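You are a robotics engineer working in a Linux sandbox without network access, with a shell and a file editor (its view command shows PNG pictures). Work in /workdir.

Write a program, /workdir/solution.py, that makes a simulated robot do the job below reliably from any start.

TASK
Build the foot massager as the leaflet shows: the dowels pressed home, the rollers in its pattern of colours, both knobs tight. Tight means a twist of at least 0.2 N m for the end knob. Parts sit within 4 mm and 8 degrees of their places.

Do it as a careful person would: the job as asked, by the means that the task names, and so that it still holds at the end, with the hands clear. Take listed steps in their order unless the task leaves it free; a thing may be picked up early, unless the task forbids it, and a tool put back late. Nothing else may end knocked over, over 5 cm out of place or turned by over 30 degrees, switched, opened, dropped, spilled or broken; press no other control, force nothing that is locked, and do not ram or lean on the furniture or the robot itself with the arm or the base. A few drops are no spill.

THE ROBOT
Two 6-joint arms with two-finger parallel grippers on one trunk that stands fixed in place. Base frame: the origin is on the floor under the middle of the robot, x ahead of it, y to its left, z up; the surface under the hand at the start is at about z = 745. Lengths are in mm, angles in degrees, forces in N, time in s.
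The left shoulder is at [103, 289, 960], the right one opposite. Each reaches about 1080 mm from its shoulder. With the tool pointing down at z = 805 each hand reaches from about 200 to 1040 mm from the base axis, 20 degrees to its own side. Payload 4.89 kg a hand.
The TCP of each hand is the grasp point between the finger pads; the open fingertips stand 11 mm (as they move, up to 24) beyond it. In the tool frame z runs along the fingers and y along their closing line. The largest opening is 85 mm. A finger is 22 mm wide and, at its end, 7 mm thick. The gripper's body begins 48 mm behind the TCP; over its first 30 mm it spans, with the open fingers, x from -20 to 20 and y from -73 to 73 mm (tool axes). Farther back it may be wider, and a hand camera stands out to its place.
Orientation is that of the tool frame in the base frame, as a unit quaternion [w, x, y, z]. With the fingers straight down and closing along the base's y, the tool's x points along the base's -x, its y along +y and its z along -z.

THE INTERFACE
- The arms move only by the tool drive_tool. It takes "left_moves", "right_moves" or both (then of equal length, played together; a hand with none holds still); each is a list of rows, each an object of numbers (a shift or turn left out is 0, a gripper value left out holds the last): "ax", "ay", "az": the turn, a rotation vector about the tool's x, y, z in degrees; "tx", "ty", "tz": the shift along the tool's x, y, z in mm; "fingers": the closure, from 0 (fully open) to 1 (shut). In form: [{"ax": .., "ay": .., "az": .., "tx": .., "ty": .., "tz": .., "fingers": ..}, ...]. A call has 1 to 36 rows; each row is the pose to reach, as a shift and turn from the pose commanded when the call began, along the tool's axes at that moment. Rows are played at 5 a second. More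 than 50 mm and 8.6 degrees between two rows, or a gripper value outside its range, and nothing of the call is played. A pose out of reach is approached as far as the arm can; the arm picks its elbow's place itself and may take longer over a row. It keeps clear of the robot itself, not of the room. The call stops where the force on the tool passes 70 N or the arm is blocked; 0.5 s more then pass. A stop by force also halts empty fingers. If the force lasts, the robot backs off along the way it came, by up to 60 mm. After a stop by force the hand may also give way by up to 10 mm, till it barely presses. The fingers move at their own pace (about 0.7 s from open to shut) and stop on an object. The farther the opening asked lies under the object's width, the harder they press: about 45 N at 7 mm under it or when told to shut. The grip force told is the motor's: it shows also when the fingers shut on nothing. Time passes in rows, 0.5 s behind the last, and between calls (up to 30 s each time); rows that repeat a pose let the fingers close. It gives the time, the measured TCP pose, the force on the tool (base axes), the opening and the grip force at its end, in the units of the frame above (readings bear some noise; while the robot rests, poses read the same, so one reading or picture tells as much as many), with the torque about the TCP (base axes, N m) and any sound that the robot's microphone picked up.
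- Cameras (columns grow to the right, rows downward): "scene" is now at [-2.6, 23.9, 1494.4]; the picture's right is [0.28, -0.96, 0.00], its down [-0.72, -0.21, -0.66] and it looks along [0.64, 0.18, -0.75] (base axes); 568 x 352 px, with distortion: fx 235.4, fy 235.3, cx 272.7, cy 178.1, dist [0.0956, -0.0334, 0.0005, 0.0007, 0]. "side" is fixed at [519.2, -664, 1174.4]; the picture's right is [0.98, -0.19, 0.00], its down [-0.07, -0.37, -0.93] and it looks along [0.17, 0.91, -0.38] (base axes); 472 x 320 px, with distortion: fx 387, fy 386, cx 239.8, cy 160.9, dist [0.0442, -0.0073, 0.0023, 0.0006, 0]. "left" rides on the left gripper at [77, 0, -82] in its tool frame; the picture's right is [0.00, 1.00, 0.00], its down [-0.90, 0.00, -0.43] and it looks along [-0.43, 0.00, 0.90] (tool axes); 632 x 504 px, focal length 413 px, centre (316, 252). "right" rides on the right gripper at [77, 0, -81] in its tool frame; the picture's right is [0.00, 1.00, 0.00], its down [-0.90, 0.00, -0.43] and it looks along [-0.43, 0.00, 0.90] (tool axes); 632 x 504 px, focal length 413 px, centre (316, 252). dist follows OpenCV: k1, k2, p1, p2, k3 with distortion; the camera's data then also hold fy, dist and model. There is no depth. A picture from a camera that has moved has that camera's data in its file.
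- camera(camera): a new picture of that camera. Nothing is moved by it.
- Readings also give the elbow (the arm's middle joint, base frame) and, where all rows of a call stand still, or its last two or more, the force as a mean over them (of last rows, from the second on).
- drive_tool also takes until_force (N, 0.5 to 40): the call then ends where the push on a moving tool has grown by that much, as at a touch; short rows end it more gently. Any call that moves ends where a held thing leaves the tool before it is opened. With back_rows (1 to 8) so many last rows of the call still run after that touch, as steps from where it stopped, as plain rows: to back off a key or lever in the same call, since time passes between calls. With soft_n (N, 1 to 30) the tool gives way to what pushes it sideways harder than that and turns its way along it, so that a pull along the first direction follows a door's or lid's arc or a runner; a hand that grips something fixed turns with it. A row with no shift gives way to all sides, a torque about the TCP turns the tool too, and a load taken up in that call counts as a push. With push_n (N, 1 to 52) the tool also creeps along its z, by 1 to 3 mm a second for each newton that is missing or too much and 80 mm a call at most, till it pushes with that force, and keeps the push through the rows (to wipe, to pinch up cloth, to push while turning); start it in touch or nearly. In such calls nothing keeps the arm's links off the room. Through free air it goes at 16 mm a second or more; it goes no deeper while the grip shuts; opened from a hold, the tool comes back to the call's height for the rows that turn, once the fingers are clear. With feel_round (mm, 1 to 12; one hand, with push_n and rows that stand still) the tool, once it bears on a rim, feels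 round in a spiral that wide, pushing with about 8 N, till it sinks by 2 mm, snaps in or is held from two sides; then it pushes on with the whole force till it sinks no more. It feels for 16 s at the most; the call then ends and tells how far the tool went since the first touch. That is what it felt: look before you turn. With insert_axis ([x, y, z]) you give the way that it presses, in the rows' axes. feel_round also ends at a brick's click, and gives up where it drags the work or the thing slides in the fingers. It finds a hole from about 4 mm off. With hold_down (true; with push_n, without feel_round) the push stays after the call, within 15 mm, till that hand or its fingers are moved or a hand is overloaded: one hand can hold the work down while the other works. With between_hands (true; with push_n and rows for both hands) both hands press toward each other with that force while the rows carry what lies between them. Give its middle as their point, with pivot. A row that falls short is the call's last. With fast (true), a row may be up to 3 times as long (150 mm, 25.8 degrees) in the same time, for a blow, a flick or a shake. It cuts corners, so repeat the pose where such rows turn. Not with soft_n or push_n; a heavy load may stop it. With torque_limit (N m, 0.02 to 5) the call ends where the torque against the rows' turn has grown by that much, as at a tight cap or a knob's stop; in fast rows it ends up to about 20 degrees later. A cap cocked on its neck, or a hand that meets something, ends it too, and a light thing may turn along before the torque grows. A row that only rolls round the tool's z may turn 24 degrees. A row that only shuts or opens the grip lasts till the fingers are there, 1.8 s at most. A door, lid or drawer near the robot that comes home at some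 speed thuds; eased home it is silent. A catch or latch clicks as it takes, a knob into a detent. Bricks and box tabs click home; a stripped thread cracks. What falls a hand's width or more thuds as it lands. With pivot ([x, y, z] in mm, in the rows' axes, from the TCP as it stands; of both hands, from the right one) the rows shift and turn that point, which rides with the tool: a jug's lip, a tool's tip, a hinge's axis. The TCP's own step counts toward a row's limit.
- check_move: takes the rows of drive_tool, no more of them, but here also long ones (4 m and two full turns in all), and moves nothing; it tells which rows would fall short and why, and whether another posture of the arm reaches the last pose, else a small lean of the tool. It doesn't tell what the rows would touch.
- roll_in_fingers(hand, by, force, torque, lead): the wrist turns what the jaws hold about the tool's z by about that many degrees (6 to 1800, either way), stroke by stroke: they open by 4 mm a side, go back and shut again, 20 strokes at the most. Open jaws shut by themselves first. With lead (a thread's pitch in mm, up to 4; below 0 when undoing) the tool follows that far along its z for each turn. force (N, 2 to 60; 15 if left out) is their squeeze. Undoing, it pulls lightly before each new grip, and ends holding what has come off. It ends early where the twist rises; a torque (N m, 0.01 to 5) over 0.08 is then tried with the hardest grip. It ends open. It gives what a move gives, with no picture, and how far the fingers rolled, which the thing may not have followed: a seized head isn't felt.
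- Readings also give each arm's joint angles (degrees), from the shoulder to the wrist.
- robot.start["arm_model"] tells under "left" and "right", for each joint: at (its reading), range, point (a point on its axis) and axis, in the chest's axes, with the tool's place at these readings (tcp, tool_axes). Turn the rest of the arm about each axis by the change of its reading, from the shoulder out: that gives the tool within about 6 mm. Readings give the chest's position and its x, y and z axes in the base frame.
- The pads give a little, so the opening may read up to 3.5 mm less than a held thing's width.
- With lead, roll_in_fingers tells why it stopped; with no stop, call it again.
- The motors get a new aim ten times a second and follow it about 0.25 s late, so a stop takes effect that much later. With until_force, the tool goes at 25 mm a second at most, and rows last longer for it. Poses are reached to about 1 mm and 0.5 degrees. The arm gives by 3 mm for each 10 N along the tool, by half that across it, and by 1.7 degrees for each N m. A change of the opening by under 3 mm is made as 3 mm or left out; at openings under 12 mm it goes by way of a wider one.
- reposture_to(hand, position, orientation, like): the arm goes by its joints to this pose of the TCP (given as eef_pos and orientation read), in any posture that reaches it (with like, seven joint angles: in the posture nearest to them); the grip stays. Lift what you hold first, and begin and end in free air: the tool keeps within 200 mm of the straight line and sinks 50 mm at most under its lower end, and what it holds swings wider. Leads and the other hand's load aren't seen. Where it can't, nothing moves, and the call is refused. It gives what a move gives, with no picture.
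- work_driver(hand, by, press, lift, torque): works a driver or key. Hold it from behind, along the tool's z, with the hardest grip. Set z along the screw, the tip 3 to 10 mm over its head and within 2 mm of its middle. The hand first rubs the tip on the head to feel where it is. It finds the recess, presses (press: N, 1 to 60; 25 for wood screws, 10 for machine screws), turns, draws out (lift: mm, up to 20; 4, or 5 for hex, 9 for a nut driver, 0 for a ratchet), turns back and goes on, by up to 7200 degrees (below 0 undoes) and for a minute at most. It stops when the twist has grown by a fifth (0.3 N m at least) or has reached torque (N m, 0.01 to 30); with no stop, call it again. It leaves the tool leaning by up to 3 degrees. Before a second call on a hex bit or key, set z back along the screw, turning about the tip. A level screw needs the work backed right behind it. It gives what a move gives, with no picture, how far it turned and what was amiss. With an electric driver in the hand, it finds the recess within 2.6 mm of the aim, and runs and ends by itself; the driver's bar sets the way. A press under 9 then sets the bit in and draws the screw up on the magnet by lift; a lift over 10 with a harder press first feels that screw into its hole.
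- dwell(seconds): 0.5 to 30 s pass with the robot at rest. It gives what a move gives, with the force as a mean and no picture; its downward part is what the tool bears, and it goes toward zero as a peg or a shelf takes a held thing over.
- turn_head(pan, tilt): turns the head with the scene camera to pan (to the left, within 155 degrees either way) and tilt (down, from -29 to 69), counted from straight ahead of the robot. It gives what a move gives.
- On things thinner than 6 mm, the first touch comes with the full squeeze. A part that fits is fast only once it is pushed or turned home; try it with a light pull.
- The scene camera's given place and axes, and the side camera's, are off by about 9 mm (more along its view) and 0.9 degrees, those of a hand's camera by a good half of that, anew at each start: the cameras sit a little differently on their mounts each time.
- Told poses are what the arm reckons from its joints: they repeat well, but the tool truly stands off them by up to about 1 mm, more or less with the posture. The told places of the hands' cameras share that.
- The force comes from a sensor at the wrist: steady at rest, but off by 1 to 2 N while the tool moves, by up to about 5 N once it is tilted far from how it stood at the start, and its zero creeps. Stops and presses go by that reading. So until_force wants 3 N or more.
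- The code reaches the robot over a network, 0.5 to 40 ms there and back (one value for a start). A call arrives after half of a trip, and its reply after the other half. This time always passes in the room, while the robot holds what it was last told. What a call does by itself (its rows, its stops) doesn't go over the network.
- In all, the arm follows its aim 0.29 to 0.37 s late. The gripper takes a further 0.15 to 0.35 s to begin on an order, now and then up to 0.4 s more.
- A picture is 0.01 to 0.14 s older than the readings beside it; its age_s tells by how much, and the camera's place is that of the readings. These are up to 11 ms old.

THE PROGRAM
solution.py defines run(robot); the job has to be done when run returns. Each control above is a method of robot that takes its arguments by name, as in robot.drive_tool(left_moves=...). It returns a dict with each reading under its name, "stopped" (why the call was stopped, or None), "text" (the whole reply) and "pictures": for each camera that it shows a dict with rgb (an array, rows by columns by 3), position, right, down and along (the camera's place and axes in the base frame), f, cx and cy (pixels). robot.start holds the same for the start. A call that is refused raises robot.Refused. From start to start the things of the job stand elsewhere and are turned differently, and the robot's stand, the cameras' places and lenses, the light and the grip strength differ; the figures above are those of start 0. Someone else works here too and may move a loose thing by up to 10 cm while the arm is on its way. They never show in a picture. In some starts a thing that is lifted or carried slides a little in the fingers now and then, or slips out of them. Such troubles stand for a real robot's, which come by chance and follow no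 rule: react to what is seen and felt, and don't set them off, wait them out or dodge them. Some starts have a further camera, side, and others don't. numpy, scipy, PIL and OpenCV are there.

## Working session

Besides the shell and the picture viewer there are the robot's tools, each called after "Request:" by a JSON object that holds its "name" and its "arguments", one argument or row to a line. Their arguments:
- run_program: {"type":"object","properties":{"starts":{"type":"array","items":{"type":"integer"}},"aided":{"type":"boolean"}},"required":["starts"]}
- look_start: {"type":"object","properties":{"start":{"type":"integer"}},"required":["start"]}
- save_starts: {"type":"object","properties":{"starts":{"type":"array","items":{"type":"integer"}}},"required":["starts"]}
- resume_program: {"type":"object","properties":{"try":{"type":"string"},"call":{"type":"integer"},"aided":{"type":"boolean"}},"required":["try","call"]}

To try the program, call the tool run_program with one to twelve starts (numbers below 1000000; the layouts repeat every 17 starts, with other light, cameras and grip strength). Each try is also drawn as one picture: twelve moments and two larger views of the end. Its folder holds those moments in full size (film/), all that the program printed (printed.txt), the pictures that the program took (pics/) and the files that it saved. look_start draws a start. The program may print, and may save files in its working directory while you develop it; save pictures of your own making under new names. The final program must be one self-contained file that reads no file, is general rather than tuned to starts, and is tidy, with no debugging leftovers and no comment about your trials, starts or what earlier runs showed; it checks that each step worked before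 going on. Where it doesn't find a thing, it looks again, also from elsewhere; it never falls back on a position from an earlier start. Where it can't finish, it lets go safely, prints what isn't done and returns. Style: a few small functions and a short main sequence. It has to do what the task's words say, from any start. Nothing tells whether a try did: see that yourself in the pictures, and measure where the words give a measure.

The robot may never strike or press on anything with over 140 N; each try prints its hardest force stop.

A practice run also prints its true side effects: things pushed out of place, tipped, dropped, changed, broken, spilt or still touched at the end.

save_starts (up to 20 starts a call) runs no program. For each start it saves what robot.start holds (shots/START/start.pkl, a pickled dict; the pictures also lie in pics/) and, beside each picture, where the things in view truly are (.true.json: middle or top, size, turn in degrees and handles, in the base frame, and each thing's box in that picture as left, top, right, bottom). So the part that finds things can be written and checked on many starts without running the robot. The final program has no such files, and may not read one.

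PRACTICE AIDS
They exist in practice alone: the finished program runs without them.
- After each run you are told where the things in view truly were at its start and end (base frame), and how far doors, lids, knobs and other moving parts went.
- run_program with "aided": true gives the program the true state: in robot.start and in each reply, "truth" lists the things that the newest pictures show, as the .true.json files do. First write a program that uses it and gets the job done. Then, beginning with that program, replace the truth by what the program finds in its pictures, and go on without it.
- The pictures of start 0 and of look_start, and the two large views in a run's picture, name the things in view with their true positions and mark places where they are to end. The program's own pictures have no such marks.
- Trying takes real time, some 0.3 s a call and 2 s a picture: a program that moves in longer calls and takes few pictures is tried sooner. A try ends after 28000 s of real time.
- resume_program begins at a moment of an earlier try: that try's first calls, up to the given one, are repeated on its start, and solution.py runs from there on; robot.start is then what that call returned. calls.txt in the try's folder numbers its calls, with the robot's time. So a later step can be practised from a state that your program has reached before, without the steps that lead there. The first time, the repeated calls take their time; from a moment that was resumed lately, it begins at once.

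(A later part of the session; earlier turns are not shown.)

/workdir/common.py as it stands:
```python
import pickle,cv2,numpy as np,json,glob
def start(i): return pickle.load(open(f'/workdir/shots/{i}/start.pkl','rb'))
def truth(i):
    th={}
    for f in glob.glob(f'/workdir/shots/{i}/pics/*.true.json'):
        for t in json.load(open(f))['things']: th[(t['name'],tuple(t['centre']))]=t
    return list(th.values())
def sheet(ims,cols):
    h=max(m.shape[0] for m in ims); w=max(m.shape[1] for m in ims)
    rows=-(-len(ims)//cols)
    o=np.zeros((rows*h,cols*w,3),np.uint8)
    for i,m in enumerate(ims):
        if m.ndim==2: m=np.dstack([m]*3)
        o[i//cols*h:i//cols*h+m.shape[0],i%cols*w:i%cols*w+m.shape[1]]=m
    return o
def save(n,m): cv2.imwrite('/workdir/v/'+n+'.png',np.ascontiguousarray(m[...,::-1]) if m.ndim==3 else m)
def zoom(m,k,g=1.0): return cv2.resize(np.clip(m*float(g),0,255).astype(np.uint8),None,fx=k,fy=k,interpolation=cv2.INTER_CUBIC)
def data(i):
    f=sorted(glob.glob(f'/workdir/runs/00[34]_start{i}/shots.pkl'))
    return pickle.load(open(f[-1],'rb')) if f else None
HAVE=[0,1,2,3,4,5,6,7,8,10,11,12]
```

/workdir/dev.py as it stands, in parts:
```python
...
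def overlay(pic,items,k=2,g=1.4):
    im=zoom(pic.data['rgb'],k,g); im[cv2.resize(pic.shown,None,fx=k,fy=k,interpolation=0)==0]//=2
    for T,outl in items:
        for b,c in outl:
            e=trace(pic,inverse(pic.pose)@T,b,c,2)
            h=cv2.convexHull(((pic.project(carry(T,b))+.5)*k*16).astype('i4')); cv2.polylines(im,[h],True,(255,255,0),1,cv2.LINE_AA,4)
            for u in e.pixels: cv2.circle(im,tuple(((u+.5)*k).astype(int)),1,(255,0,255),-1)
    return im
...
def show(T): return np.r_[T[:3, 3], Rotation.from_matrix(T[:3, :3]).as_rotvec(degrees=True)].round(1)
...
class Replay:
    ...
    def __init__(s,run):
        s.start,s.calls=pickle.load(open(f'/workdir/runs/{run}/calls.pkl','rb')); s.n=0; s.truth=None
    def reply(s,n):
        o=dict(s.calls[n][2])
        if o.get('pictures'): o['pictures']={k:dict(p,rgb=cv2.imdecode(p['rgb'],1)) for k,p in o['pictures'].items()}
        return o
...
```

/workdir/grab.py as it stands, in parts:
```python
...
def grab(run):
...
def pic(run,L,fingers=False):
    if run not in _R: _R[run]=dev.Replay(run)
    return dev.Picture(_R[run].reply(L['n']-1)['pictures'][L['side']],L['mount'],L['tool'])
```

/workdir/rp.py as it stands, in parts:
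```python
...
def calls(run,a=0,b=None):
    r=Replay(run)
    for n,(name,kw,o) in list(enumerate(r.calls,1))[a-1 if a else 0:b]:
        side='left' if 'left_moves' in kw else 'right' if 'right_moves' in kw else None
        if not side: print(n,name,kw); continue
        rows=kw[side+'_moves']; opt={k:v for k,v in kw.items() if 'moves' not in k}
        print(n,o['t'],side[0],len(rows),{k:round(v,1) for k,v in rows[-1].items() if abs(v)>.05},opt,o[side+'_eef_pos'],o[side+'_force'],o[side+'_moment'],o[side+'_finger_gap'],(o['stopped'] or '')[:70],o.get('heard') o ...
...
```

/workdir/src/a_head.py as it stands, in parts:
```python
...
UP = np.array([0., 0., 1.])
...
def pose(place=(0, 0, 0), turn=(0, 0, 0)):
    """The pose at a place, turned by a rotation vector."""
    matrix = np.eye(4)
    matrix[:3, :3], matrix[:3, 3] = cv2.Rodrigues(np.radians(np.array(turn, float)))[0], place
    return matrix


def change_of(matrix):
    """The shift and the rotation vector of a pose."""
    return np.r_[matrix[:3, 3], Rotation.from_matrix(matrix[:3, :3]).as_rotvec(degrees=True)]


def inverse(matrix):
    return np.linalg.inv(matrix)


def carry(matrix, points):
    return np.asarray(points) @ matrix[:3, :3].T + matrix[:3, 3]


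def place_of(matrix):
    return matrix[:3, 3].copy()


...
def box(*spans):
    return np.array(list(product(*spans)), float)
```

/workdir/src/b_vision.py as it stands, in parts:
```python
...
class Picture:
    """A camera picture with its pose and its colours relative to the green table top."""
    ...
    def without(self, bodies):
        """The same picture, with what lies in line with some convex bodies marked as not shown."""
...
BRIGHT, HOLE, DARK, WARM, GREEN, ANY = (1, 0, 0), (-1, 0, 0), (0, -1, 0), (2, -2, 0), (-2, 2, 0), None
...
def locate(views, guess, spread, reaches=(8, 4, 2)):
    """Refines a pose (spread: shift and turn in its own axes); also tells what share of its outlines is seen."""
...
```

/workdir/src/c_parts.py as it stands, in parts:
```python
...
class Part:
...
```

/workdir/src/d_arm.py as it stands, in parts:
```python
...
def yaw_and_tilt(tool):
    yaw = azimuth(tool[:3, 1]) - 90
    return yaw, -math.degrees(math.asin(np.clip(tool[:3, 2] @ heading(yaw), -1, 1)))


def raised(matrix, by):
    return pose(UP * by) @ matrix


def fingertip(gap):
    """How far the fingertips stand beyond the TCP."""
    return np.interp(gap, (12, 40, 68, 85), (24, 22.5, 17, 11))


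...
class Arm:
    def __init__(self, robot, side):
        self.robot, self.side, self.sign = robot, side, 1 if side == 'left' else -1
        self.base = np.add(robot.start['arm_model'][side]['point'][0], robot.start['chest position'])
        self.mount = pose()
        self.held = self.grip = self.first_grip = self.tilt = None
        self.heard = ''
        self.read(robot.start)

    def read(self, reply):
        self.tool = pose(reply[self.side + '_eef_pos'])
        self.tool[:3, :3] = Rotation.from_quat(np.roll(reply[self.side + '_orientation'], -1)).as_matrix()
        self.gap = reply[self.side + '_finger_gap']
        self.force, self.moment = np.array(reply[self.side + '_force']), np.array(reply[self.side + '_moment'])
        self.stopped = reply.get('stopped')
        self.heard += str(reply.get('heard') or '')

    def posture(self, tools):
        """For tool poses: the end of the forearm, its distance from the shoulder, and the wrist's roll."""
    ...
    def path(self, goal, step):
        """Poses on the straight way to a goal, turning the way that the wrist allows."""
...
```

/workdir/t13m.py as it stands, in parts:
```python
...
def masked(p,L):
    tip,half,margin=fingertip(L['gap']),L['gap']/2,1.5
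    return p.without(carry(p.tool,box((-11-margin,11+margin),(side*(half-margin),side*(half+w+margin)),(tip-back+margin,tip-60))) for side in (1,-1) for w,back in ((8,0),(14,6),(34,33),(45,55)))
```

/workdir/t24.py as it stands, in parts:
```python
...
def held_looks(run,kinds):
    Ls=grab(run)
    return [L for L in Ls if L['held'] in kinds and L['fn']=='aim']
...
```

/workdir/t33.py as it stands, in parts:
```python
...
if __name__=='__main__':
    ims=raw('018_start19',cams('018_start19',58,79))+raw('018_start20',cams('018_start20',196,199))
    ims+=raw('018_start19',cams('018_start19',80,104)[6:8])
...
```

```bash
cd /workdir && grep -l "leant" -r runs/*/calls.txt 2>/dev/null; python3 - <<'E'
from dev import *
import re,os
for run in sorted(os.listdir('runs')):
    if not os.path.exists(f'runs/{run}/calls.pkl'): continue
    try: r=Replay(run)
    except Exception as e: continue
    odd={}
    for n,c in enumerate(r.calls,1):
        for l in c[2].get('text','').split('\n'):
            if not re.match(r'(t|left_\w+|right_\w+|left_joint angles|right_joint angles|chest \w+|head pan, tilt):',l) and 'joints allow' not in l:
                odd.setdefault(re.sub(r'[-\d.]+','#',l)[:110],[]).append(n)
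    print(run,{k:(len(v),v[:3]) for k,v in odd.items() if 'lean' in k or 'press' in k or 'short' in k})
r=Replay('018_start20')
print(r.calls[198][2].keys())
for t in r.reply(197)['truth']: print(t['name'],t['centre'],t.get('yaw'))
a=Arm(r,'left'); a.read(r.calls[198][2]); print(a.posture(a.tool)); print(r.start['arm_model']['left'])
E
grep -n "frame \|put" runs/018_start20/log.txt | tail -8; ls runs/018_start20 runs/018_start20/film
```

```text
010_start1 {}
010_start12 {}
010_start16 {}
010_start9 {}
011_start0 {}
012_start0 {}
013_start0 {}
014_start0 {}
015_start0 {}
016_start1 {}
016_start12 {'the left forearm leant on something, up to # N': (2, [324, 325])}
016_start16 {}
016_start9 {}
018_start19 {}
018_start20 {'the left forearm leant on something, up to # N': (9, [199, 200, 201]), 'hardest press of base, trunk or arm so far: # N': (50, [199, 200, 201])}
018_start21 {}
018_start26 {}
018_start29 {'the left forearm leant on something, up to # N': (2, [320, 321])}
018_start33 {}
dict_keys(['stopped', 'text', 't', 'left_eef_pos', 'left_orientation', 'left_force', 'left_moment', 'left_finger_gap', 'left_grasp_force', 'left_joint angles', 'left_elbow', 'right_eef_pos', 'right_orientation', 'right_force', 'right_moment', 'right_finger_gap', 'right_grasp_force', 'right_joint angles', 'right_elbow', "left joints allow a turn about the tool's z of", 'the left forearm leant on something, up to 57 N', 'chest position', 'chest axes', 'head pan, tilt', 'hardest press of base, trunk or arm so far', 'truth', 'pictures'])
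massager frame [755.0, 146.0, 827.0] -93.0
ribbed roller [766.0, 306.0, 765.0] -163.0
ribbed roller [846.0, 282.0, 765.0] -105.0
ribbed roller [725.0, -32.0, 765.0] -123.0
brown studded roller [756.0, 173.0, 776.0] 35.0
red studded roller [754.0, 119.0, 776.0] 63.0
brown studded roller [757.0, 172.0, 836.0] 13.0
red studded roller [756.0, 172.0, 806.0] 87.0
red studded roller [985.0, 150.0, 760.0] -100.0
brown studded roller [754.0, 119.0, 806.0] -158.0
red studded roller [754.0, 119.0, 836.0] -106.0
brown studded roller [743.0, 522.0, 760.0] -55.0
ribbed roller [687.0, 314.0, 765.0] -45.0
ribbed roller [660.0, 242.0, 765.0] 114.0
ribbed roller [797.0, -6.0, 765.0] -180.0
side rail [915.0, 195.0, 753.0] -90.0
(array([797.25, 326.35, 954.01]), np.float64(743.0720641945567), np.float64(6.755854888773549))
{'at': [-8.26, 2.92, 0.0, 94.51, 97.46, 90.0, -8.26], 'range': [[-170.0, 170.0], [-95.0, 112.0], [0.0, 0.0], [2.0, 164.0], [-66.0, 273.0], [-170.0, 170.0], [-175.0, 175.0]], 'point': [[60.0, 420.0, 0.0], [79.8, 283.4, 0.0], [79.8, 283.4, 0.0], [82.4, 416.2, 424.4], [467.1, 472.0, 373.8], [485.3, 346.4, 373.8], [584.3, 360.7, 273.8]], 'axis': [[0.0, 0.0, -1.0], [-0.1437, 0.9896, 0.0], [0.0, 0.0, 0.0], [-0.1437, 0.9896, 0.0], [0.1437, -0.9896, 0.0], [0.9896, 0.1437, 0.0005], [-0.0005, -0.0001, 1.0]], 'slides': [False, False, False, False, False, False, False], 'tcp': [584.4, 360.7, 131.8], 'tool_axes': [[-1.0, -0.0001, -0.0005], [-0.0001, 1.0, 0.0001], [0.0005, 0.0001, -1.0]]}
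81:  frame 0.81 [-0.7  0.  -0.1  0.1] truth [ 0.6 -2.1  0.5]
82: put [ 57. -21.] at [756.77 170.84 830.44]
84:  frame 0.76 [ 0.1  0.1  0.7 -0.1] truth [ 0.5 -2.   0.5]
92:  frame 0.78 [ 0.3 -0.1 -0.6 -0.1] truth [ 0.6 -1.8  0.3]
93: put [57. -7.] at [754.37 117.25 830.47]
95:  frame 0.72 [ 0.   0.2 -0.   0.1] truth [ 0.4 -1.7  0.4]
104:  frame 0.75 [-0.9  0.6  1.   0.4] truth [-0.3 -1.5  0.5]
112:  frame 0.79 [-1.4  1.9  1.4  0.2] truth [-0.7 -0.7  0.4]
runs/018_start20:
calls.pkl
calls.txt
film
film.png
log.txt
pics
printed.txt
solution.py

runs/018_start20/film:
00_0s.png
01_27s.png
02_54s.png
03_79s.png
04_103s.png
05_130s.png
06_163s.png
07_204s.png
08_257s.png
09_322s.png
10_404s.png
11_484s.png
```

```bash
cd /workdir && python3 - <<'E'
from dev import *
for run,n in (('016_start12',324),('018_start29',320),('018_start20',199)):
    r=Replay(run)
    o=r.calls[n-1][2]; print(run,[l for l in o['text'].split('\n') if 'leant' in l], r.calls[n-1][1].keys())
    a=Arm(r,'left'); a.read(o); f,s,roll=a.posture(a.tool); print(place_of(a.tool),yaw_and_tilt(a.tool),f,s,o['left_elbow'],o['left_joint angles'])
    tr=[c[2]['truth'] for c in r.calls[:n] if c[2].get('truth')]
    for T in tr[::-1]:
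        fr=[t for t in T if 'frame' in t['name']]
        if fr: print(fr[0]['centre'],fr[0]['yaw']); break
    wrist=carry(a.tool,(0,0,-242)); print('wrist',wrist,'base',a.base)
E
cat t22.py t24.py t13m.py | head -80
```

```text
016_start12 ['the left forearm leant on something, up to 5 N'] dict_keys(['left_moves', 'until_force'])
[974.1  85.1 786.6] (-14.9393252289251, -34.921998491308386) [787.14 267.57 927.81] 743.647044609967 [447.0, 332.0, 1112.0] [11.8, 69.1, 0.0, 49.0, 153.1, 88.5, -2.8]
[715.0, 129.0, 827.0] 100.0
wrist [839.92 119.59 985.02] base [ 60.  420.  960.1]
018_start29 ['the left forearm leant on something, up to 15 N'] dict_keys(['left_moves', 'until_force'])
[974.1  83.2 787.1] (-14.869662552260422, -34.83241655988294) [787.73 266.07 928.66] 744.517151968046 [447.1, 331.0, 1111.0] [11.9, 69.1, 0.0, 48.6, 152.6, 88.5, -2.5]
[717.0, 131.0, 827.0] 101.0
wrist [840.32 117.97 985.74] base [ 60.  420.1 960. ]
018_start20 ['the left forearm leant on something, up to 57 N'] dict_keys(['left_moves', 'until_force'])
[980.9 151.9 790.8] (-14.963751960383163, -29.08593990755541) [797.25 326.35 954.01] 743.0720641945567 [447.9, 363.9, 1124.0] [7.2, 67.3, 0.0, 48.7, 144.7, 86.2, -6.7]
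[755.0, 146.0, 827.0] -93.0
wrist [ 867.28  182.4  1002.28] base [ 60.1 419.8 959.9]
# offline: frame fit over recorded looks
import dev
from dev import *
from grab import grab,pic
from t13m import masked
dev.say=lambda *a:None
def cases(run):
    Ls=grab(run); out=[]
    for i,L in enumerate(Ls[:-1]):
        if L['frame'] is None or L['fn'] not in('aim','view'): continue
        if L['fn']=='view' and (L['tool'][2,3]>TABLE+300): continue
        p=masked(pic(run,L),L)
        if L['held']:
            p=p.without([carry(L['tool']@Ls[i+1]['grip'] if Ls[i+1]['side']==L['side'] else L['tool']@L['grip'],Part(L['held'],pose()).body(2))])
        n=len(L['fitted']); fitted=STEPS[:n+(L['fn']=='view' and Ls[i-1]['fn']=='aim')]
        tr=[t for t in L['truth'] if 'frame' in t['name']]
        out.append((L,p,fitted,tr[0] if tr else None))
    return out
def measure(p,fitted,F):
    b=Bench.__new__(Bench); b.frame=Part('frame',F); b.fitted=list(fitted)
    got=[]; dev.say=lambda *a:got.append(a)
    ok=b.measure_frame(p if isinstance(p,list) else [p]); return b.frame.pose,got[-1][1]
if __name__=='__main__':
    rng=np.random.default_rng(0)
    for run in sys.argv[1:]:
        C=cases(run); print(run); E=[]
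        for L,p,fitted,t in C:
            if not t: continue
            yaw=t['yaw']+180*round((yaw_of(L['frame'])-t['yaw'])/180)
            T=pose([*t['centre'][:2],TABLE],UP*yaw)
            row=[]
            for k in range(2):
                F,sh=measure(p,fitted,L['frame']@pose(rng.normal(size=3)*[1.5,1.5,0],UP*rng.normal()*.7) if k else L['frame'])
                row.append(np.r_[show(inverse(T)@F)[[0,1,2,5]],sh])
            E.append((len(fitted),L['side'][0],L['fn'][0],*row))
        for e in E:
            if e[0]>=9: print(*e)
from t22 import *
def held_looks(run,kinds):
    Ls=grab(run)
    return [L for L in Ls if L['held'] in kinds and L['fn']=='aim']
def arm_for(L):
    a=Arm.__new__(Arm); a.tool=L['tool']; a.grip=L['grip'].copy(); a.held=Part(L['held'],pose()); a.gap=L['gap']; return a
if __name__=='__main__':
    dev.say=print
    ims=[]
    for run in ('016_start9','016_start12','016_start1'):
        for L in held_looks(run,['rail'])[:1]+([l for l in held_looks(run,['ribbed'])][3:5] if run.endswith('12') else []):
            p=masked(pic(run,L),L); a=arm_for(L); a.measure_grip(p)
            im=overlay(p,[(a.load(),a.held.in_hand)],k=2,g=2.2); ims.append(im[:,280:1000])
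    save('a',sheet(ims,3))
from dev import *
def masked(p,L):
    tip,half,margin=fingertip(L['gap']),L['gap']/2,1.5
    return p.without(carry(p.tool,box((-11-margin,11+margin),(side*(half-margin),side*(half+w+margin)),(tip-back+margin,tip-60))) for side in (1,-1) for w,back in ((8,0),(14,6),(34,33),(45,55)))
```

```bash
cd /workdir && cat > t34.py <<'E'
from t24 import *
import os
dev.say=lambda *a:None
runs=[r for r in sorted(os.listdir('runs')) if r[:3] in('015','016','018') and os.path.exists(f'runs/{r}/calls.pkl')]
ims=[]
for run in runs:
    try: Ls=held_looks(run,['dowel'])
    except Exception as e: print(run,e); continue
    for L in Ls:
        p=masked(pic(run,L),L); q=Part('dowel',pose()); m=pose(UP*q.grip_height)
        yaw,tilt=yaw_and_tilt(L['tool']); H=pose(turn=-UP*yaw)[:3,:3]
        c0=carry(L['tool']@L['grip'],UP*q.height/2)
        t=min([t for t in L['truth'] if 'dowel' in t['name'] and 'stand' not in t['name']],key=lambda t:np.linalg.norm(np.array(t['centre'])-c0))
        row=[]
        for slid,re in [(0,(8,4,3))]+[(s,(20,10,5,3)) for s in (0,7,14,21)]:
            f,sh=locate([(p,[(b-place_of(m),c) for b,c in q.in_hand])],raised(L['tool']@L['grip']@m,-slid),(3,1,3,.3,3,.3),re)
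            ch=change_of(inverse(L['tool']@L['grip']@m)@f)
            row.append(f'{sh:.2f} z{ch[2]:.1f} x{ch[0]:.1f} t{ch[4]:.1f}|')
        print(run,L['n'],L['side'][0],round(tilt),'true-told',(H@(t['centre']-c0)).round(1),*row)
        if run=='018_start19': ims.append(overlay(p,[(L['tool']@L['grip'],q.in_hand),(f@inverse(m),q.in_hand)],k=2,g=2.2)[:,400:860])
print(t)
save('a',sheet(ims,2))
E
python3 t34.py
```

```text
Traceback (most recent call last):
  File "/workdir/t34.py", line 13, in <module>
    t=min([t for t in L['truth'] if 'dowel' in t['name'] and 'stand' not in t['name']],key=lambda t:np.linalg.norm(np.array(t['centre'])-c0))
ValueError: min() iterable argument is empty
```

```bash
cd /workdir && python3 - <<'E'
from dev import *
r=Replay('018_start19')
for n in (59,66,78):
    print(n,[(t['name'],t['centre']) for t in r.reply(n-1)['truth'] if 'owel' in t['name'] or 'stand' in t['name']])
print(set(t['name'] for c in r.calls for t in c[2].get('truth') or []))
print([t for t in r.reply(58)['truth']][:3])
E
```

```text
59 []
66 []
78 []
{'massager frame', 'red studded roller', 'ribbed roller', 'side rail', 'brown studded roller'}
[{'name': 'massager frame', 'centre': [781.0, 204.0, 827.0], 'size': [226.0, 54.0, 164.0], 'yaw': -89.0, 'tilt': 0, 'foot_top_z': [745.0, 909.0]}, {'name': 'ribbed roller', 'centre': [659.0, 349.0, 765.0], 'size': [39.0, 39.0, 40.0], 'yaw': 117.0, 'tilt': 0, 'foot_top_z': [745.0, 785.0]}, {'name': 'ribbed roller', 'centre': [715.0, 603.0, 765.0], 'size': [39.0, 39.0, 40.0], 'yaw': -2.0, 'tilt': 0, 'foot_top_z': [745.0, 785.0]}]
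```

```bash
cd /workdir && sed -i "/t=min(\[t for t in L\['truth'\]/d; s/,'true-told',(H@(t\['centre'\]-c0)).round(1)//; /^print(t)/d" t34.py && python3 t34.py
```

```text
015_start0 36 r -7 1.00 z-0.3 x3.2 t1.2| 1.00 z-0.3 x3.3 t1.2| 0.98 z-7.1 x1.6 t-0.7| 0.97 z-12.3 x1.0 t-1.9| 0.92 z-20.3 x0.6 t-2.6|
015_start0 67 r 0 0.94 z-0.8 x1.3 t0.1| 0.98 z0.7 x2.4 t0.9| 0.95 z-6.3 x0.6 t-1.0| 0.91 z-12.4 x0.0 t-2.1| 0.94 z-20.3 x-0.9 t-3.6|
016_start1 36 r 0 1.00 z0.4 x0.6 t0.8| 1.00 z0.4 x0.6 t0.8| 0.87 z-8.4 x0.7 t1.3| 0.88 z-13.7 x0.4 t0.6| 0.84 z-20.8 x-0.4 t-0.5|
016_start1 64 r 0 0.99 z0.4 x1.3 t0.8| 0.99 z0.4 x1.3 t0.8| 0.84 z-8.7 x1.4 t1.5| 0.82 z-12.2 x1.9 t1.4| 0.82 z-21.2 x0.1 t-0.5|
016_start12 36 r -28 0.97 z-0.8 x0.8 t0.7| 0.97 z-0.8 x0.8 t0.7| 0.97 z-3.0 x0.4 t-0.0| 0.91 z-12.3 x-2.1 t-3.7| 0.77 z-21.7 x0.2 t-0.1|
016_start12 67 r -35 0.87 z0.7 x-1.6 t0.6| 0.87 z0.7 x-1.7 t0.6| 0.90 z-3.1 x-2.0 t-0.7| 0.88 z-14.3 x-3.2 t-4.5| 0.75 z-20.6 x-2.1 t-1.1|
016_start16 36 r 0 0.96 z1.2 x1.4 t1.2| 0.96 z1.2 x1.4 t1.2| 0.84 z-7.7 x1.1 t1.6| 0.83 z-15.2 x-0.2 t0.2| 0.79 z-19.0 x0.7 t0.2|
016_start16 65 r 0 1.00 z1.2 x1.6 t1.2| 1.00 z1.2 x1.6 t1.2| 0.97 z-5.8 x-0.3 t-0.7| 0.78 z-13.0 x2.7 t2.9| 0.77 z-20.3 x1.3 t1.4|
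016_start9 36 r 0 0.99 z-0.3 x1.9 t1.0| 0.99 z-0.3 x1.9 t1.0| 0.95 z-6.5 x0.6 t-0.5| 0.94 z-12.6 x-0.2 t-1.7| 0.92 z-18.8 x-0.6 t-2.8|
016_start9 65 r 0 0.99 z-0.3 x1.8 t1.2| 0.99 z-0.3 x1.8 t1.2| 0.94 z-6.6 x0.3 t-0.4| 0.93 z-12.2 x-0.3 t-1.3| 0.90 z-21.6 x-1.1 t-2.4|
Setback: a dowel part did not stay in its place
Setback: no dowel part was found
Setback: no dowel part was found
Not done: dowel, brown, red, red, brown, brown, red, red, brown, ribbed, ribbed, ribbed, ribbed, ribbed, ribbed, rail, knob, knob
018_start19 36 r -28 0.95 z0.4 x1.8 t2.0| 0.96 z0.4 x1.7 t2.0| 0.93 z-6.2 x-0.4 t-0.9| 0.92 z-12.5 x-1.9 t-3.3| 0.80 z-20.4 x0.1 t-0.3|
018_start19 66 l -35 0.76 z-0.3 x1.6 t2.2| 0.75 z-0.2 x1.5 t2.2| 0.86 z-8.2 x0.4 t-0.9| 0.82 z-13.4 x-0.6 t-3.0| 0.77 z-21.7 x-0.5 t-3.7|
Setback: the fingers met something on the way to a red part
Setback: the fingers met something on the way to a red part
Setback: the fingers met something on the way to a red part
Not done: red, brown, ribbed, ribbed, ribbed, ribbed, ribbed, ribbed, rail, knob, knob
018_start20 36 r -14 0.97 z-0.2 x2.1 t1.7| 0.97 z-0.2 x2.1 t1.7| 0.94 z-4.6 x1.3 t0.4| 0.87 z-16.3 x0.7 t0.4| 0.89 z-21.8 x0.0 t-1.0|
018_start20 67 r -14 0.99 z0.5 x1.7 t1.6| 0.99 z0.5 x1.8 t1.6| 0.97 z-3.8 x0.8 t0.3| 0.88 z-16.5 x0.7 t0.9| 0.89 z-20.3 x0.5 t0.1|
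Setback: the fingers missed a brown part
Setback: a ribbed part slipped out of the fingers
018_start21 36 r -14 0.96 z0.8 x2.1 t1.7| 0.96 z0.8 x2.1 t1.7| 0.96 z-3.2 x1.2 t0.4| 0.81 z-17.2 x1.3 t1.4| 0.83 z-23.6 x0.5 t0.0|
018_start21 72 r -7 0.98 z1.2 x0.2 t0.8| 0.97 z1.2 x0.2 t0.8| 0.95 z-4.0 x-0.6 t-0.4| 0.90 z-14.2 x-2.7 t-2.8| 0.90 z-15.8 x-1.6 t-2.5|
018_start26 36 r 0 1.00 z-1.4 x3.6 t1.4| 1.00 z-1.5 x3.6 t1.4| 0.97 z-8.7 x1.9 t-0.4| 0.92 z-13.9 x1.4 t-1.4| 0.90 z-21.3 x1.3 t-1.7|
018_start26 65 r 0 0.97 z-1.3 x3.3 t1.6| 0.97 z-1.3 x3.3 t1.6| 0.92 z-8.1 x1.7 t-0.2| 0.88 z-15.1 x1.5 t-0.4| 0.87 z-21.9 x0.8 t-1.4|
Setback: a red part slipped out of the fingers
Setback: a knob part slipped out of the fingers
018_start29 36 r -28 0.96 z-0.8 x0.1 t0.5| 0.95 z-0.8 x0.0 t0.5| 0.95 z-5.7 x-1.4 t-1.6| 0.93 z-12.7 x-3.1 t-4.3| 0.77 z-22.6 x-0.5 t-0.3|
018_start29 64 r -35 0.93 z0.1 x1.6 t1.6| 0.89 z0.2 x1.6 t2.1| 0.88 z-4.2 x2.1 t1.7| 0.85 z-12.8 x1.3 t-0.8| 0.84 z-22.4 x-0.9 t-4.6|
replay end ValueError('matmul: Input operand 1 has a mismatch in its core dimension 0, with gufunc signature (n?,k),(k,m?)->(n?,m?) (size 0 is different from 4)') 26 26
```

View /workdir/v/a.png

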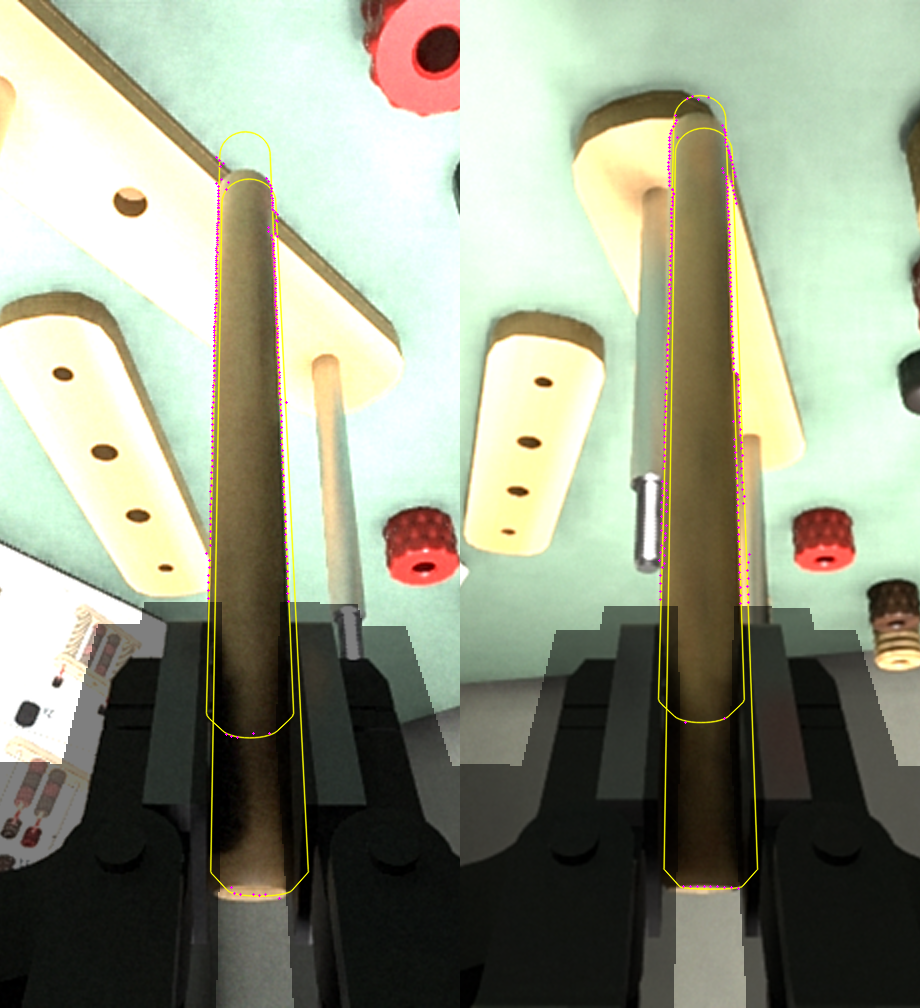

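```bash
cd /workdir && for f in runs/01[68]_*/log.txt; do echo $f; awk '/STEP brown/{exit} /grip dowel|try| put|touch|  on |press/' $f | cut -c1-120; done 2>/dev/null | head -120
```

```text
runs/016_start1/log.txt
  grip dowel 0.99 [ 0.7  0.1  0.4 -0.2  0.8  0. ]
 put [ 0. -0.] at [ 691.48 -313.35  751.76]
  try (0, 0, 0) [-0.16  0.85 13.93] True [ 0.4  0.4  2.5  0.1  0.  -0.3] z 9.5 [-0.1  0.2  0.5]
  on 0.85 [-0.3  0.2 -0.4 -0.1  0.   0. ]
  touch [ 0.44 -0.05  3.8 ] [0.8 1.  1.2]
  press [ 3.34 -0.55 -1.3 ] [ 0.  -0.3 48.8] snap
  grip dowel 0.98 [ 1.3 -0.2  0.4 -0.1  0.8  0. ]
 put [ 0. -0.] at [ 653.71 -351.73  751.55]
  try (0, 0, 0) [-0.16 -0.31 12.64] True [-0.3  0.4  3.   0.2  0.3  0.2] z 10.0 [0.1 0.5 0.2]
  on 0.9 [-0.2  0.3 -0.5  0.2  0.1 -0. ]
  touch [0.32 0.13 4.01] [0.1 0.2 1. ]
  press [ 3.72  0.23 -1.49] [ 0.  -0.1 50.2] snap
runs/016_start12/log.txt
  grip dowel 0.97 [ 0.8  0.9 -0.8 -0.1  0.7  0. ]
 put [ 25. -28.] at [710.79 157.05 751.51]
  try (0, 0, 0) [ 0.27 -0.5  13.7 ] True [ 0.7  0.2  3.7 -0.1 -0.3 -0.1] z 10.7 [-1.6 -0.1 12.6]
  on 0.94 [-0.2  0.8  0.9  0.3  0.4  0. ]
  touch [ 0.17 -0.    5.28] [ 0.  -0.3  1.3]
  press [ 3.57 -0.7  -1.12] [-0.5 -0.4 49.9] snap
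  grip dowel 0.85 [-1.7  0.1  0.7  0.3  0.6 -0. ]
 put [ 85. -35.] at [720.44 102.33 752.06]
  try (0, 0, 0) [-0.15  0.08 13.48] True [ 0.6  0.2  1.9  0.1 -0.3  0.2] z 8.9 [-3.   0.3 12.1]
  on 0.96 [-0.1  0.2  0.2  0.2  0.   0. ]
  touch [ 0.05 -0.19  3.58] [-0.4  0.3  1.7]
  press [ 2.75  1.91 -1.12] [-0.3 -0.1 50.1] snap
runs/016_start16/log.txt
  grip dowel 0.95 [1.4 0.5 1.2 0.  1.2 0. ]
 put [41. -0.] at [511.15 135.05 752.35]
  try (0, 0, 0) [ 0.24 -0.3  12.68] True [ 0.1 -0.4  3.1 -0.4  0.1 -0.3] z 10.1 [ 0.   0.4 12.9]
  on 0.84 [-0.3  0.3 -0.4 -0.3 -0.1 -0. ]
  touch [ 0.05 -0.07  5.6 ] [0.  0.3 0.9]
  press [2.65 1.33 0.5 ] [-0.8 -0.9 49.4] snap
  grip dowel 1.0 [ 1.5  0.5  1.2 -0.2  1.2  0. ]
 put [41. -0.] at [507.85  80.75 751.8 ]
  try (0, 0, 0) [-1.14 -0.33 13.42] True [ 2.3 -0.4  3.1 -0.3 -0.2  0.1] z 10.1 [ 0.9  0.8 -0.3]
  on 0.9 [-0.5  0.3 -0.1  0.4  0.6  0. ]
  touch [0.16 0.39 4.89] [0.2 0.9 1.6]
  press [1.96 1.79 0.39] [-1.  -0.6 50.8] snap
runs/016_start9/log.txt
  grip dowel 0.99 [ 1.9  0.1 -0.3  0.   1.   0. ]
 put [43. -0.] at [618.18 206.04 751.  ]
  try (0, 0, 0) [-0.03  1.44 13.44] True [ 0.4 -0.8  3.9 -0.3 -0.   0.1] z 10.9 [-0.3 -1.5 12.5]
  on 0.88 [-0.6  0.4  1.3  0.2  0.4 -0. ]
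  touch [-0.5   0.19  5.22] [ 0.5 -0.9  1.1]
  press [ 1.9   1.89 -0.88] [ 0.2  0.2 49.7] snap
  grip dowel 0.98 [ 1.8  0.7 -0.3  0.   1.2  0. ]
 put [43. -0.] at [615.81 152.22 751.38]
  try (0, 0, 0) [ 0.   -0.24 13.37] True [ 0.9 -0.3  1.5 -0.2  0.  -0.1] z 8.5 [-0.2 -1.3  9.4]
  on 0.8 [-0.3  0.4  0.1  0.2  0.1  0. ]
  touch [-0.02  0.03  3.01] [0.  0.1 0.8]
  press [ 2.68  2.13 -0.59] [ 0.3 -0.5 49.6] snap
runs/018_start19/log.txt
  grip dowel 0.96 [ 1.7 -0.9  0.4  0.1  2.  -0. ]
 put [ 46. -28.] at [780.23 229.5  751.22]
  try True [-0.  -0.9  4.5 -0.3 -0.1 -0.4] z 10.7 [-0.8  0.1 13.1]
  on 0.95 [-0.6 -0.1  1.7 -0.1  0.5 -0. ]
  touch [ 0.93 -0.12  5.35] [-0.2  0.4  0.7]
  press [ 2.83 -1.22 -0.55] [-0.2 -0.5 49.5] snap
  grip dowel 0.86 [ 0.4 -1.  -8.2  0.1 -0.9 -0. ]
 put [ 76. -35.] at [782.74 175.3  751.89]
  try True [-0.1  0.4  2.5  0.3 -0.2  0.1] z 9.4 [-1.7  1.6  9.3]
  on 0.26 [-0.4  0.  -0.1  0.1 -0.1  0. ]
  on 0.31 [-0.2  0.3 -0.7 -0.4 -0.  -0. ]
  on 0.14 [ 0.3  0.5  0.   0.7 -0.5  0. ]
runs/018_start20/log.txt
  grip dowel 0.97 [ 2.1 -0.8 -0.2 -0.1  1.7  0. ]
 put [ 42. -14.] at [756.42 171.09 751.48]
  try True [ 1.2  0.3  4.3  0.1 -0.4  0.4] z 10.8 [ 0.3  0.9 12. ]
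  on 1.0 [-0.4  0.4  0.3  0.8  0.8  0. ]
  touch [0.22 0.12 5.67] [-0.3  0.3  0.7]
  press [ 2.62 -0.78 -0.63] [-1.1  1.6 49.5] snap
  grip dowel 0.99 [ 1.7 -1.5  0.5  0.3  1.6 -0. ]
 put [ 57. -14.] at [754.13 117.41 751.62]
  try True [ 0.5 -0.4  3.6 -0.1 -0.2  0.2] z 10.2 [-1.4  0.2 10.2]
  on 1.0 [-0.4  0.4  0.3  0.2  0.1  0. ]
  touch [0.02 0.19 5.73] [0.1 0.6 1. ]
  press [ 2.92 -0.71  0.03] [-0.5  0.  49. ] snap
runs/018_start21/log.txt
  grip dowel 0.96 [ 1.2  0.7 -3.2 -0.2  0.4  0. ]
 put [ 30. -14.] at [779.83 141.67 752.8 ]
  try True [ 0.1  1.3  6.5  0.6  0.  -0.1] z 14.3 [0.1 0.4 0.8]
  grip dowel 0.93 [ 1.7  0.5  0.6 -0.4  1.9  0. ]
  try True [ 0.1  0.1  3.5  0.   0.  -0.1] z 11.3 [-2.2 -0.5 10.4]
  on 0.92 [-0.3  0.7 -0.   1.1  0.6  0. ]
  touch [0.05 0.49 6.62] [0.5 0.3 1.5]
  press [ 2.85 -0.21  0.62] [-1.5  0.3 49. ] snap
  grip dowel 0.98 [ 0.2 -1.   1.2  0.2  0.8 -0. ]
 put [45. -7.] at [779.67  87.22 752.33]
  try True [-0.4  1.1  9.   0.5  0.2 -0.3] z 16.3 [0.  0.2 0.1]
  grip dowel 0.94 [-0.3 -1.3  1.8  0.3  0.9 -0. ]
  try True [-0.8 -0.7  7.7 -0.3  0.1 -0.3] z 15.0 [0.  0.4 1. ]
  grip dowel 0.99 [ 0.  -1.3  1.6  0.4  1.3 -0. ]
  try True [-0.4  1.3  9.6  0.5  0.1 -0.2] z 16.9 [-0.4  0.3  1. ]
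  grip dowel 0.94 [-0.2 -1.5  1.7  0.3  0.9 -0. ]
  try True [ 0.5 -0.9  4.3 -0.4 -0.1 -0.2] z 11.7 [-1.1 -0.3 12.3]
  on 0.87 [-0.6  0.3 -0.3  0.3  1.2 -0. ]
  touch [0.19 0.25 6.22] [0.2 0.2 1.7]
  press [ 2.49 -0.75 -0.28] [ 0.3  0.5 50.4] snap
runs/018_start26/log.txt
  grip dowel 1.0 [ 3.6 -0.2 -1.4  0.1  1.4  0. ]
 put [43. -0.] at [619.61 205.45 751.87]
  try True [ 0.4 -0.3  3.1  0.  -0.   0.1] z 10.0 [-1.4 -0.6 10.7]
  on 0.79 [-0.5  0.4  0.9  0.   0.  -0. ]
  touch [-0.38  0.7   4.98] [-0.5  0.4  0.8]
  press [ 1.82  2.3  -1.22] [-0.4 -0.4 49.2] snap
  grip dowel 0.97 [ 3.3 -0.1 -1.3  0.1  1.6  0. ]
 put [43. -0.] at [617.13 151.21 752.04]
  try True [ 1.1 -0.4  3.1  0.1 -0.2 -0.2] z 10.2 [-1.5 -0.9 10.8]
  on 0.81 [-0.   0.3 -0.1  0.3 -0.4  0. ]
  touch [-0.15  0.47  5.51] [-0.4 -0.1  1. ]
  press [ 2.15  2.07 -1.39] [-0.4 -0.4 48. ] snap
runs/018_start29/log.txt
  grip dowel 0.96 [ 0.1 -0.5 -0.8  0.3  0.5 -0. ]
 put [ 25. -28.] at [711.47 157.62 751.82]
  try True [ 0.8 -0.   3.7  0.2 -0.4 -0.2] z 10.6 [-0.9 -1.7  9.5]
  on 0.98 [-0.   1.   1.1  0.7 -0.1 -0. ]
  touch [ 0.26 -0.18  5.15] [-0.1 -0.2  1.2]
  press [ 3.16 -0.78 -1.55] [ 0.2  0.2 48.1] snap
  grip dowel 0.93 [ 1.6  0.2  0.1 -0.2  1.6  0. ]
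```

```bash
cd /workdir && python3 t26.py 018_start26 018_start29 018_start21 018_start20 2>&1 | grep -v Setback
```

```text
018_start26 ('left', 'frame') 13 [-1.5 -1.4  0.1] [0.4 0.6 0.5]
018_start26 ('left', 'hand') 13 [-1.1 -1.6 -0.1] [0.3 0.6 0.4]
018_start26 ('left', 'pick') 12 [26.1 -6.  -4.2] [58.4 14.8  9.3]
018_start26 ('left', 'told') 13 [-0.1 -0.5 -0.1] [0.9 1.1 0.4]
018_start26 ('right', 'frame') 7 [-0.4  0.4  0. ] [0.2 0.3 0.2]
018_start26 ('right', 'hand') 5 [ 1.2 -0.  -1.5] [0.3 0.4 0.5]
018_start26 ('right', 'pick') 7 [19.5  7.5 16.6] [33.  36.6 26.2]
018_start26 ('right', 'told') 5 [-0.5  0.   0. ] [0.5 0.4 0.4]
018_start29 ('left', 'frame') 13 [-0.1 -2.3 -0.5] [0.5 0.8 0.8]
018_start29 ('left', 'hand') 13 [ 0.7 -2.6 -1.2] [0.6 0.7 0.5]
018_start29 ('left', 'pick') 13 [31.   1.  -5.8] [83.1 54.9 10.5]
018_start29 ('left', 'told') 13 [ 1.1 -1.6 -0.2] [1.7 0.8 1.6]
018_start29 ('right', 'frame') 7 [0.2 0.3 0.2] [0.4 0.3 0.6]
018_start29 ('right', 'hand') 5 [ 1.   0.2 -0.5] [0.5 0.2 0.1]
018_start29 ('right', 'pick') 8 [24.   0.2 15.1] [42.4 13.3 26.2]
018_start29 ('right', 'told') 5 [-0.6  0.2  0.1] [0.3 0.2 0.2]
018_start21 ('left', 'frame') 14 [0.9 2.9 0.4] [0.5 1.4 0.6]
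018_start21 ('left', 'hand') 14 [ 1.2  1.2 -0.2] [0.5 0.5 0.3]
018_start21 ('left', 'pick') 17 [-2.3  1.9 -2.9] [ 6.7 47.8  8.1]
018_start21 ('left', 'told') 14 [ 0.5 -0.3 -0.6] [0.9 0.7 1.6]
018_start21 ('right', 'frame') 4 [-0.6 -0.8  0.1] [0.2 0.5 0.6]
018_start21 ('right', 'hand') 2 [-0.2 -0.4  0.3] [0.  0.5 0. ]
018_start21 ('right', 'pick') 5 [ 65.3 -25.   17.2] [59.6 38.9 32.6]
018_start21 ('right', 'told') 2 [-0.7 -0.1  0.1] [0.1 0.4 0.2]
018_start20 ('left', 'frame') 3 [ 0.4  1.4 -0.3] [0.3 0.3 0.1]
018_start20 ('left', 'hand') 2 [-0.   1.8 -2.1] [0.2 0.2 0.1]
018_start20 ('left', 'pick') 6 [-0.5  0.8  0. ] [0.3 0.2 0. ]
018_start20 ('left', 'told') 2 [-0.5  0.  -0.3] [0.4 0.2 0.4]
018_start20 ('right', 'frame') 5 [-1.2 -1.4 -0.5] [0.2 0.2 0.1]
018_start20 ('right', 'hand') 3 [-0.3 -1.  -1. ] [0.3 0.3 0.2]
018_start20 ('right', 'pick') 5 [ 13.2 -34.4  24.2] [58.1 42.  29.6]
018_start20 ('right', 'told') 3 [-1.3 -0.4  0.2] [0.6 0.3 0. ]
```

```bash
cd /workdir && cat t28.py | head -30; cat > t35.py <<'E'
from dev import *
from grab import grab,pic
import dev
dev.say=lambda *a:None
def first_views(run):
    Ls=grab(run); V={'left':[],'right':[]}
    for L in Ls:
        if L['frame'] is not None or L['mount'][:3,3].any(): break
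        if L['n']>30: break
        p=pic(run,L); tip,half,margin=fingertip(L['gap']),L['gap']/2,8
        p=p.without(carry(p.tool,box((-11-margin,11+margin),(side*(half-margin),side*(half+w+margin)),(tip-back+margin,tip-60))) for side in (1,-1) for w,back in ((8,0),(14,6),(34,33),(45,55)))
        V[L['side']].append(p)
    M={s:next((L['mount'] for L in Ls if L['side']==s and L['mount'][:3,3].any()),None) for s in V}
    return V,M
tip = [(sign * (8 + 2.8 * math.cos(a)), 8 + 2.8 * math.sin(a)) for a in np.linspace(0, 1.57, 5) for sign in (1, -1)]
pads = [(np.array([[x, side * y, z] for x, z in tip + [(10.8, -26), (-10.8, -26)] for y in (42.75, 49.3)]), DARK) for side in (1, -1)]
if __name__=='__main__':
    ims=[]
    for run in ('018_start29','018_start26','018_start21'):
        V,M=first_views(run)
        for s in ('left',):
            P=V[s]; print(run,s,len(P),show(M[s]))
            steady=np.percentile([p.data['rgb'] for p in P],70,axis=0)
            f=Picture(dict(P[0].data,rgb=steady),M[s],P[0].tool)
            ims.append(overlay(f,[(P[0].tool,pads)],k=3,g=2.5)[930:1512])
    save('a',sheet(ims,1))
E
python3 t35.py
```

```text
from t24 import *
dev.say=lambda *a:None
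def surveys(run):
    Ls=grab(run); out=[]; cur=[]
    for L in Ls:
        if L['fn']=='view' and L['tool'][2,3]>TABLE+300: cur.append(L)
        elif cur: out.append(cur); cur=[]
        if len(cur)==12: out.append(cur); cur=[]
    return [c for c in out+[cur] if len(c)>6], Ls
def pictures(run,S,Ls):
    mounts={L['side']:L['mount'] for L in Ls}
    P=[]
    for L in S:
        p=masked(pic(run,dict(L,mount=mounts[L['side']])),L)
        if L['held']: p=p.without([carry(L['tool']@L['grip'],Part(L['held'],pose()).body(2))])
        P.append(p)
    return P
if __name__=='__main__':
  for run in sys.argv[1:]:
    SS,Ls=surveys(run); b=Bench(Replay(run))
    for k,S in enumerate(SS):
        P=pictures(run,S,Ls)
        if not k: b.table=find_table(P,yaw_of(b.table)+np.arange(-2,2.1,.5))
        s=Survey(P,b.table,b.middle); planks=list(islice(s.candidates('frame',[],.68),2)); row=[]
        for part in planks:
            part.confirmed(s.showing(part))
            views=[(picture,KINDS['rail'].outlines[3:]) for picture in s.showing(part)]
            row.append((part.place[:2].round(),round(part.share,2),round(locate(views,part.pose,(.5,.5,0,0,0,0),[2])[1],2)))
        print(run,S[0]['n'],len(S),len(S[0]['fitted']),row)
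018_start29 left 6 [-4.4 -1.  -4.8  0.4  0.3 -0.9]
018_start26 left 6 [ 1.6  3.3 -3.   0.   0.9  0.1]
018_start21 left 6 [-0.  -2.6  2.9  0.4  0.3 -0.2]
```

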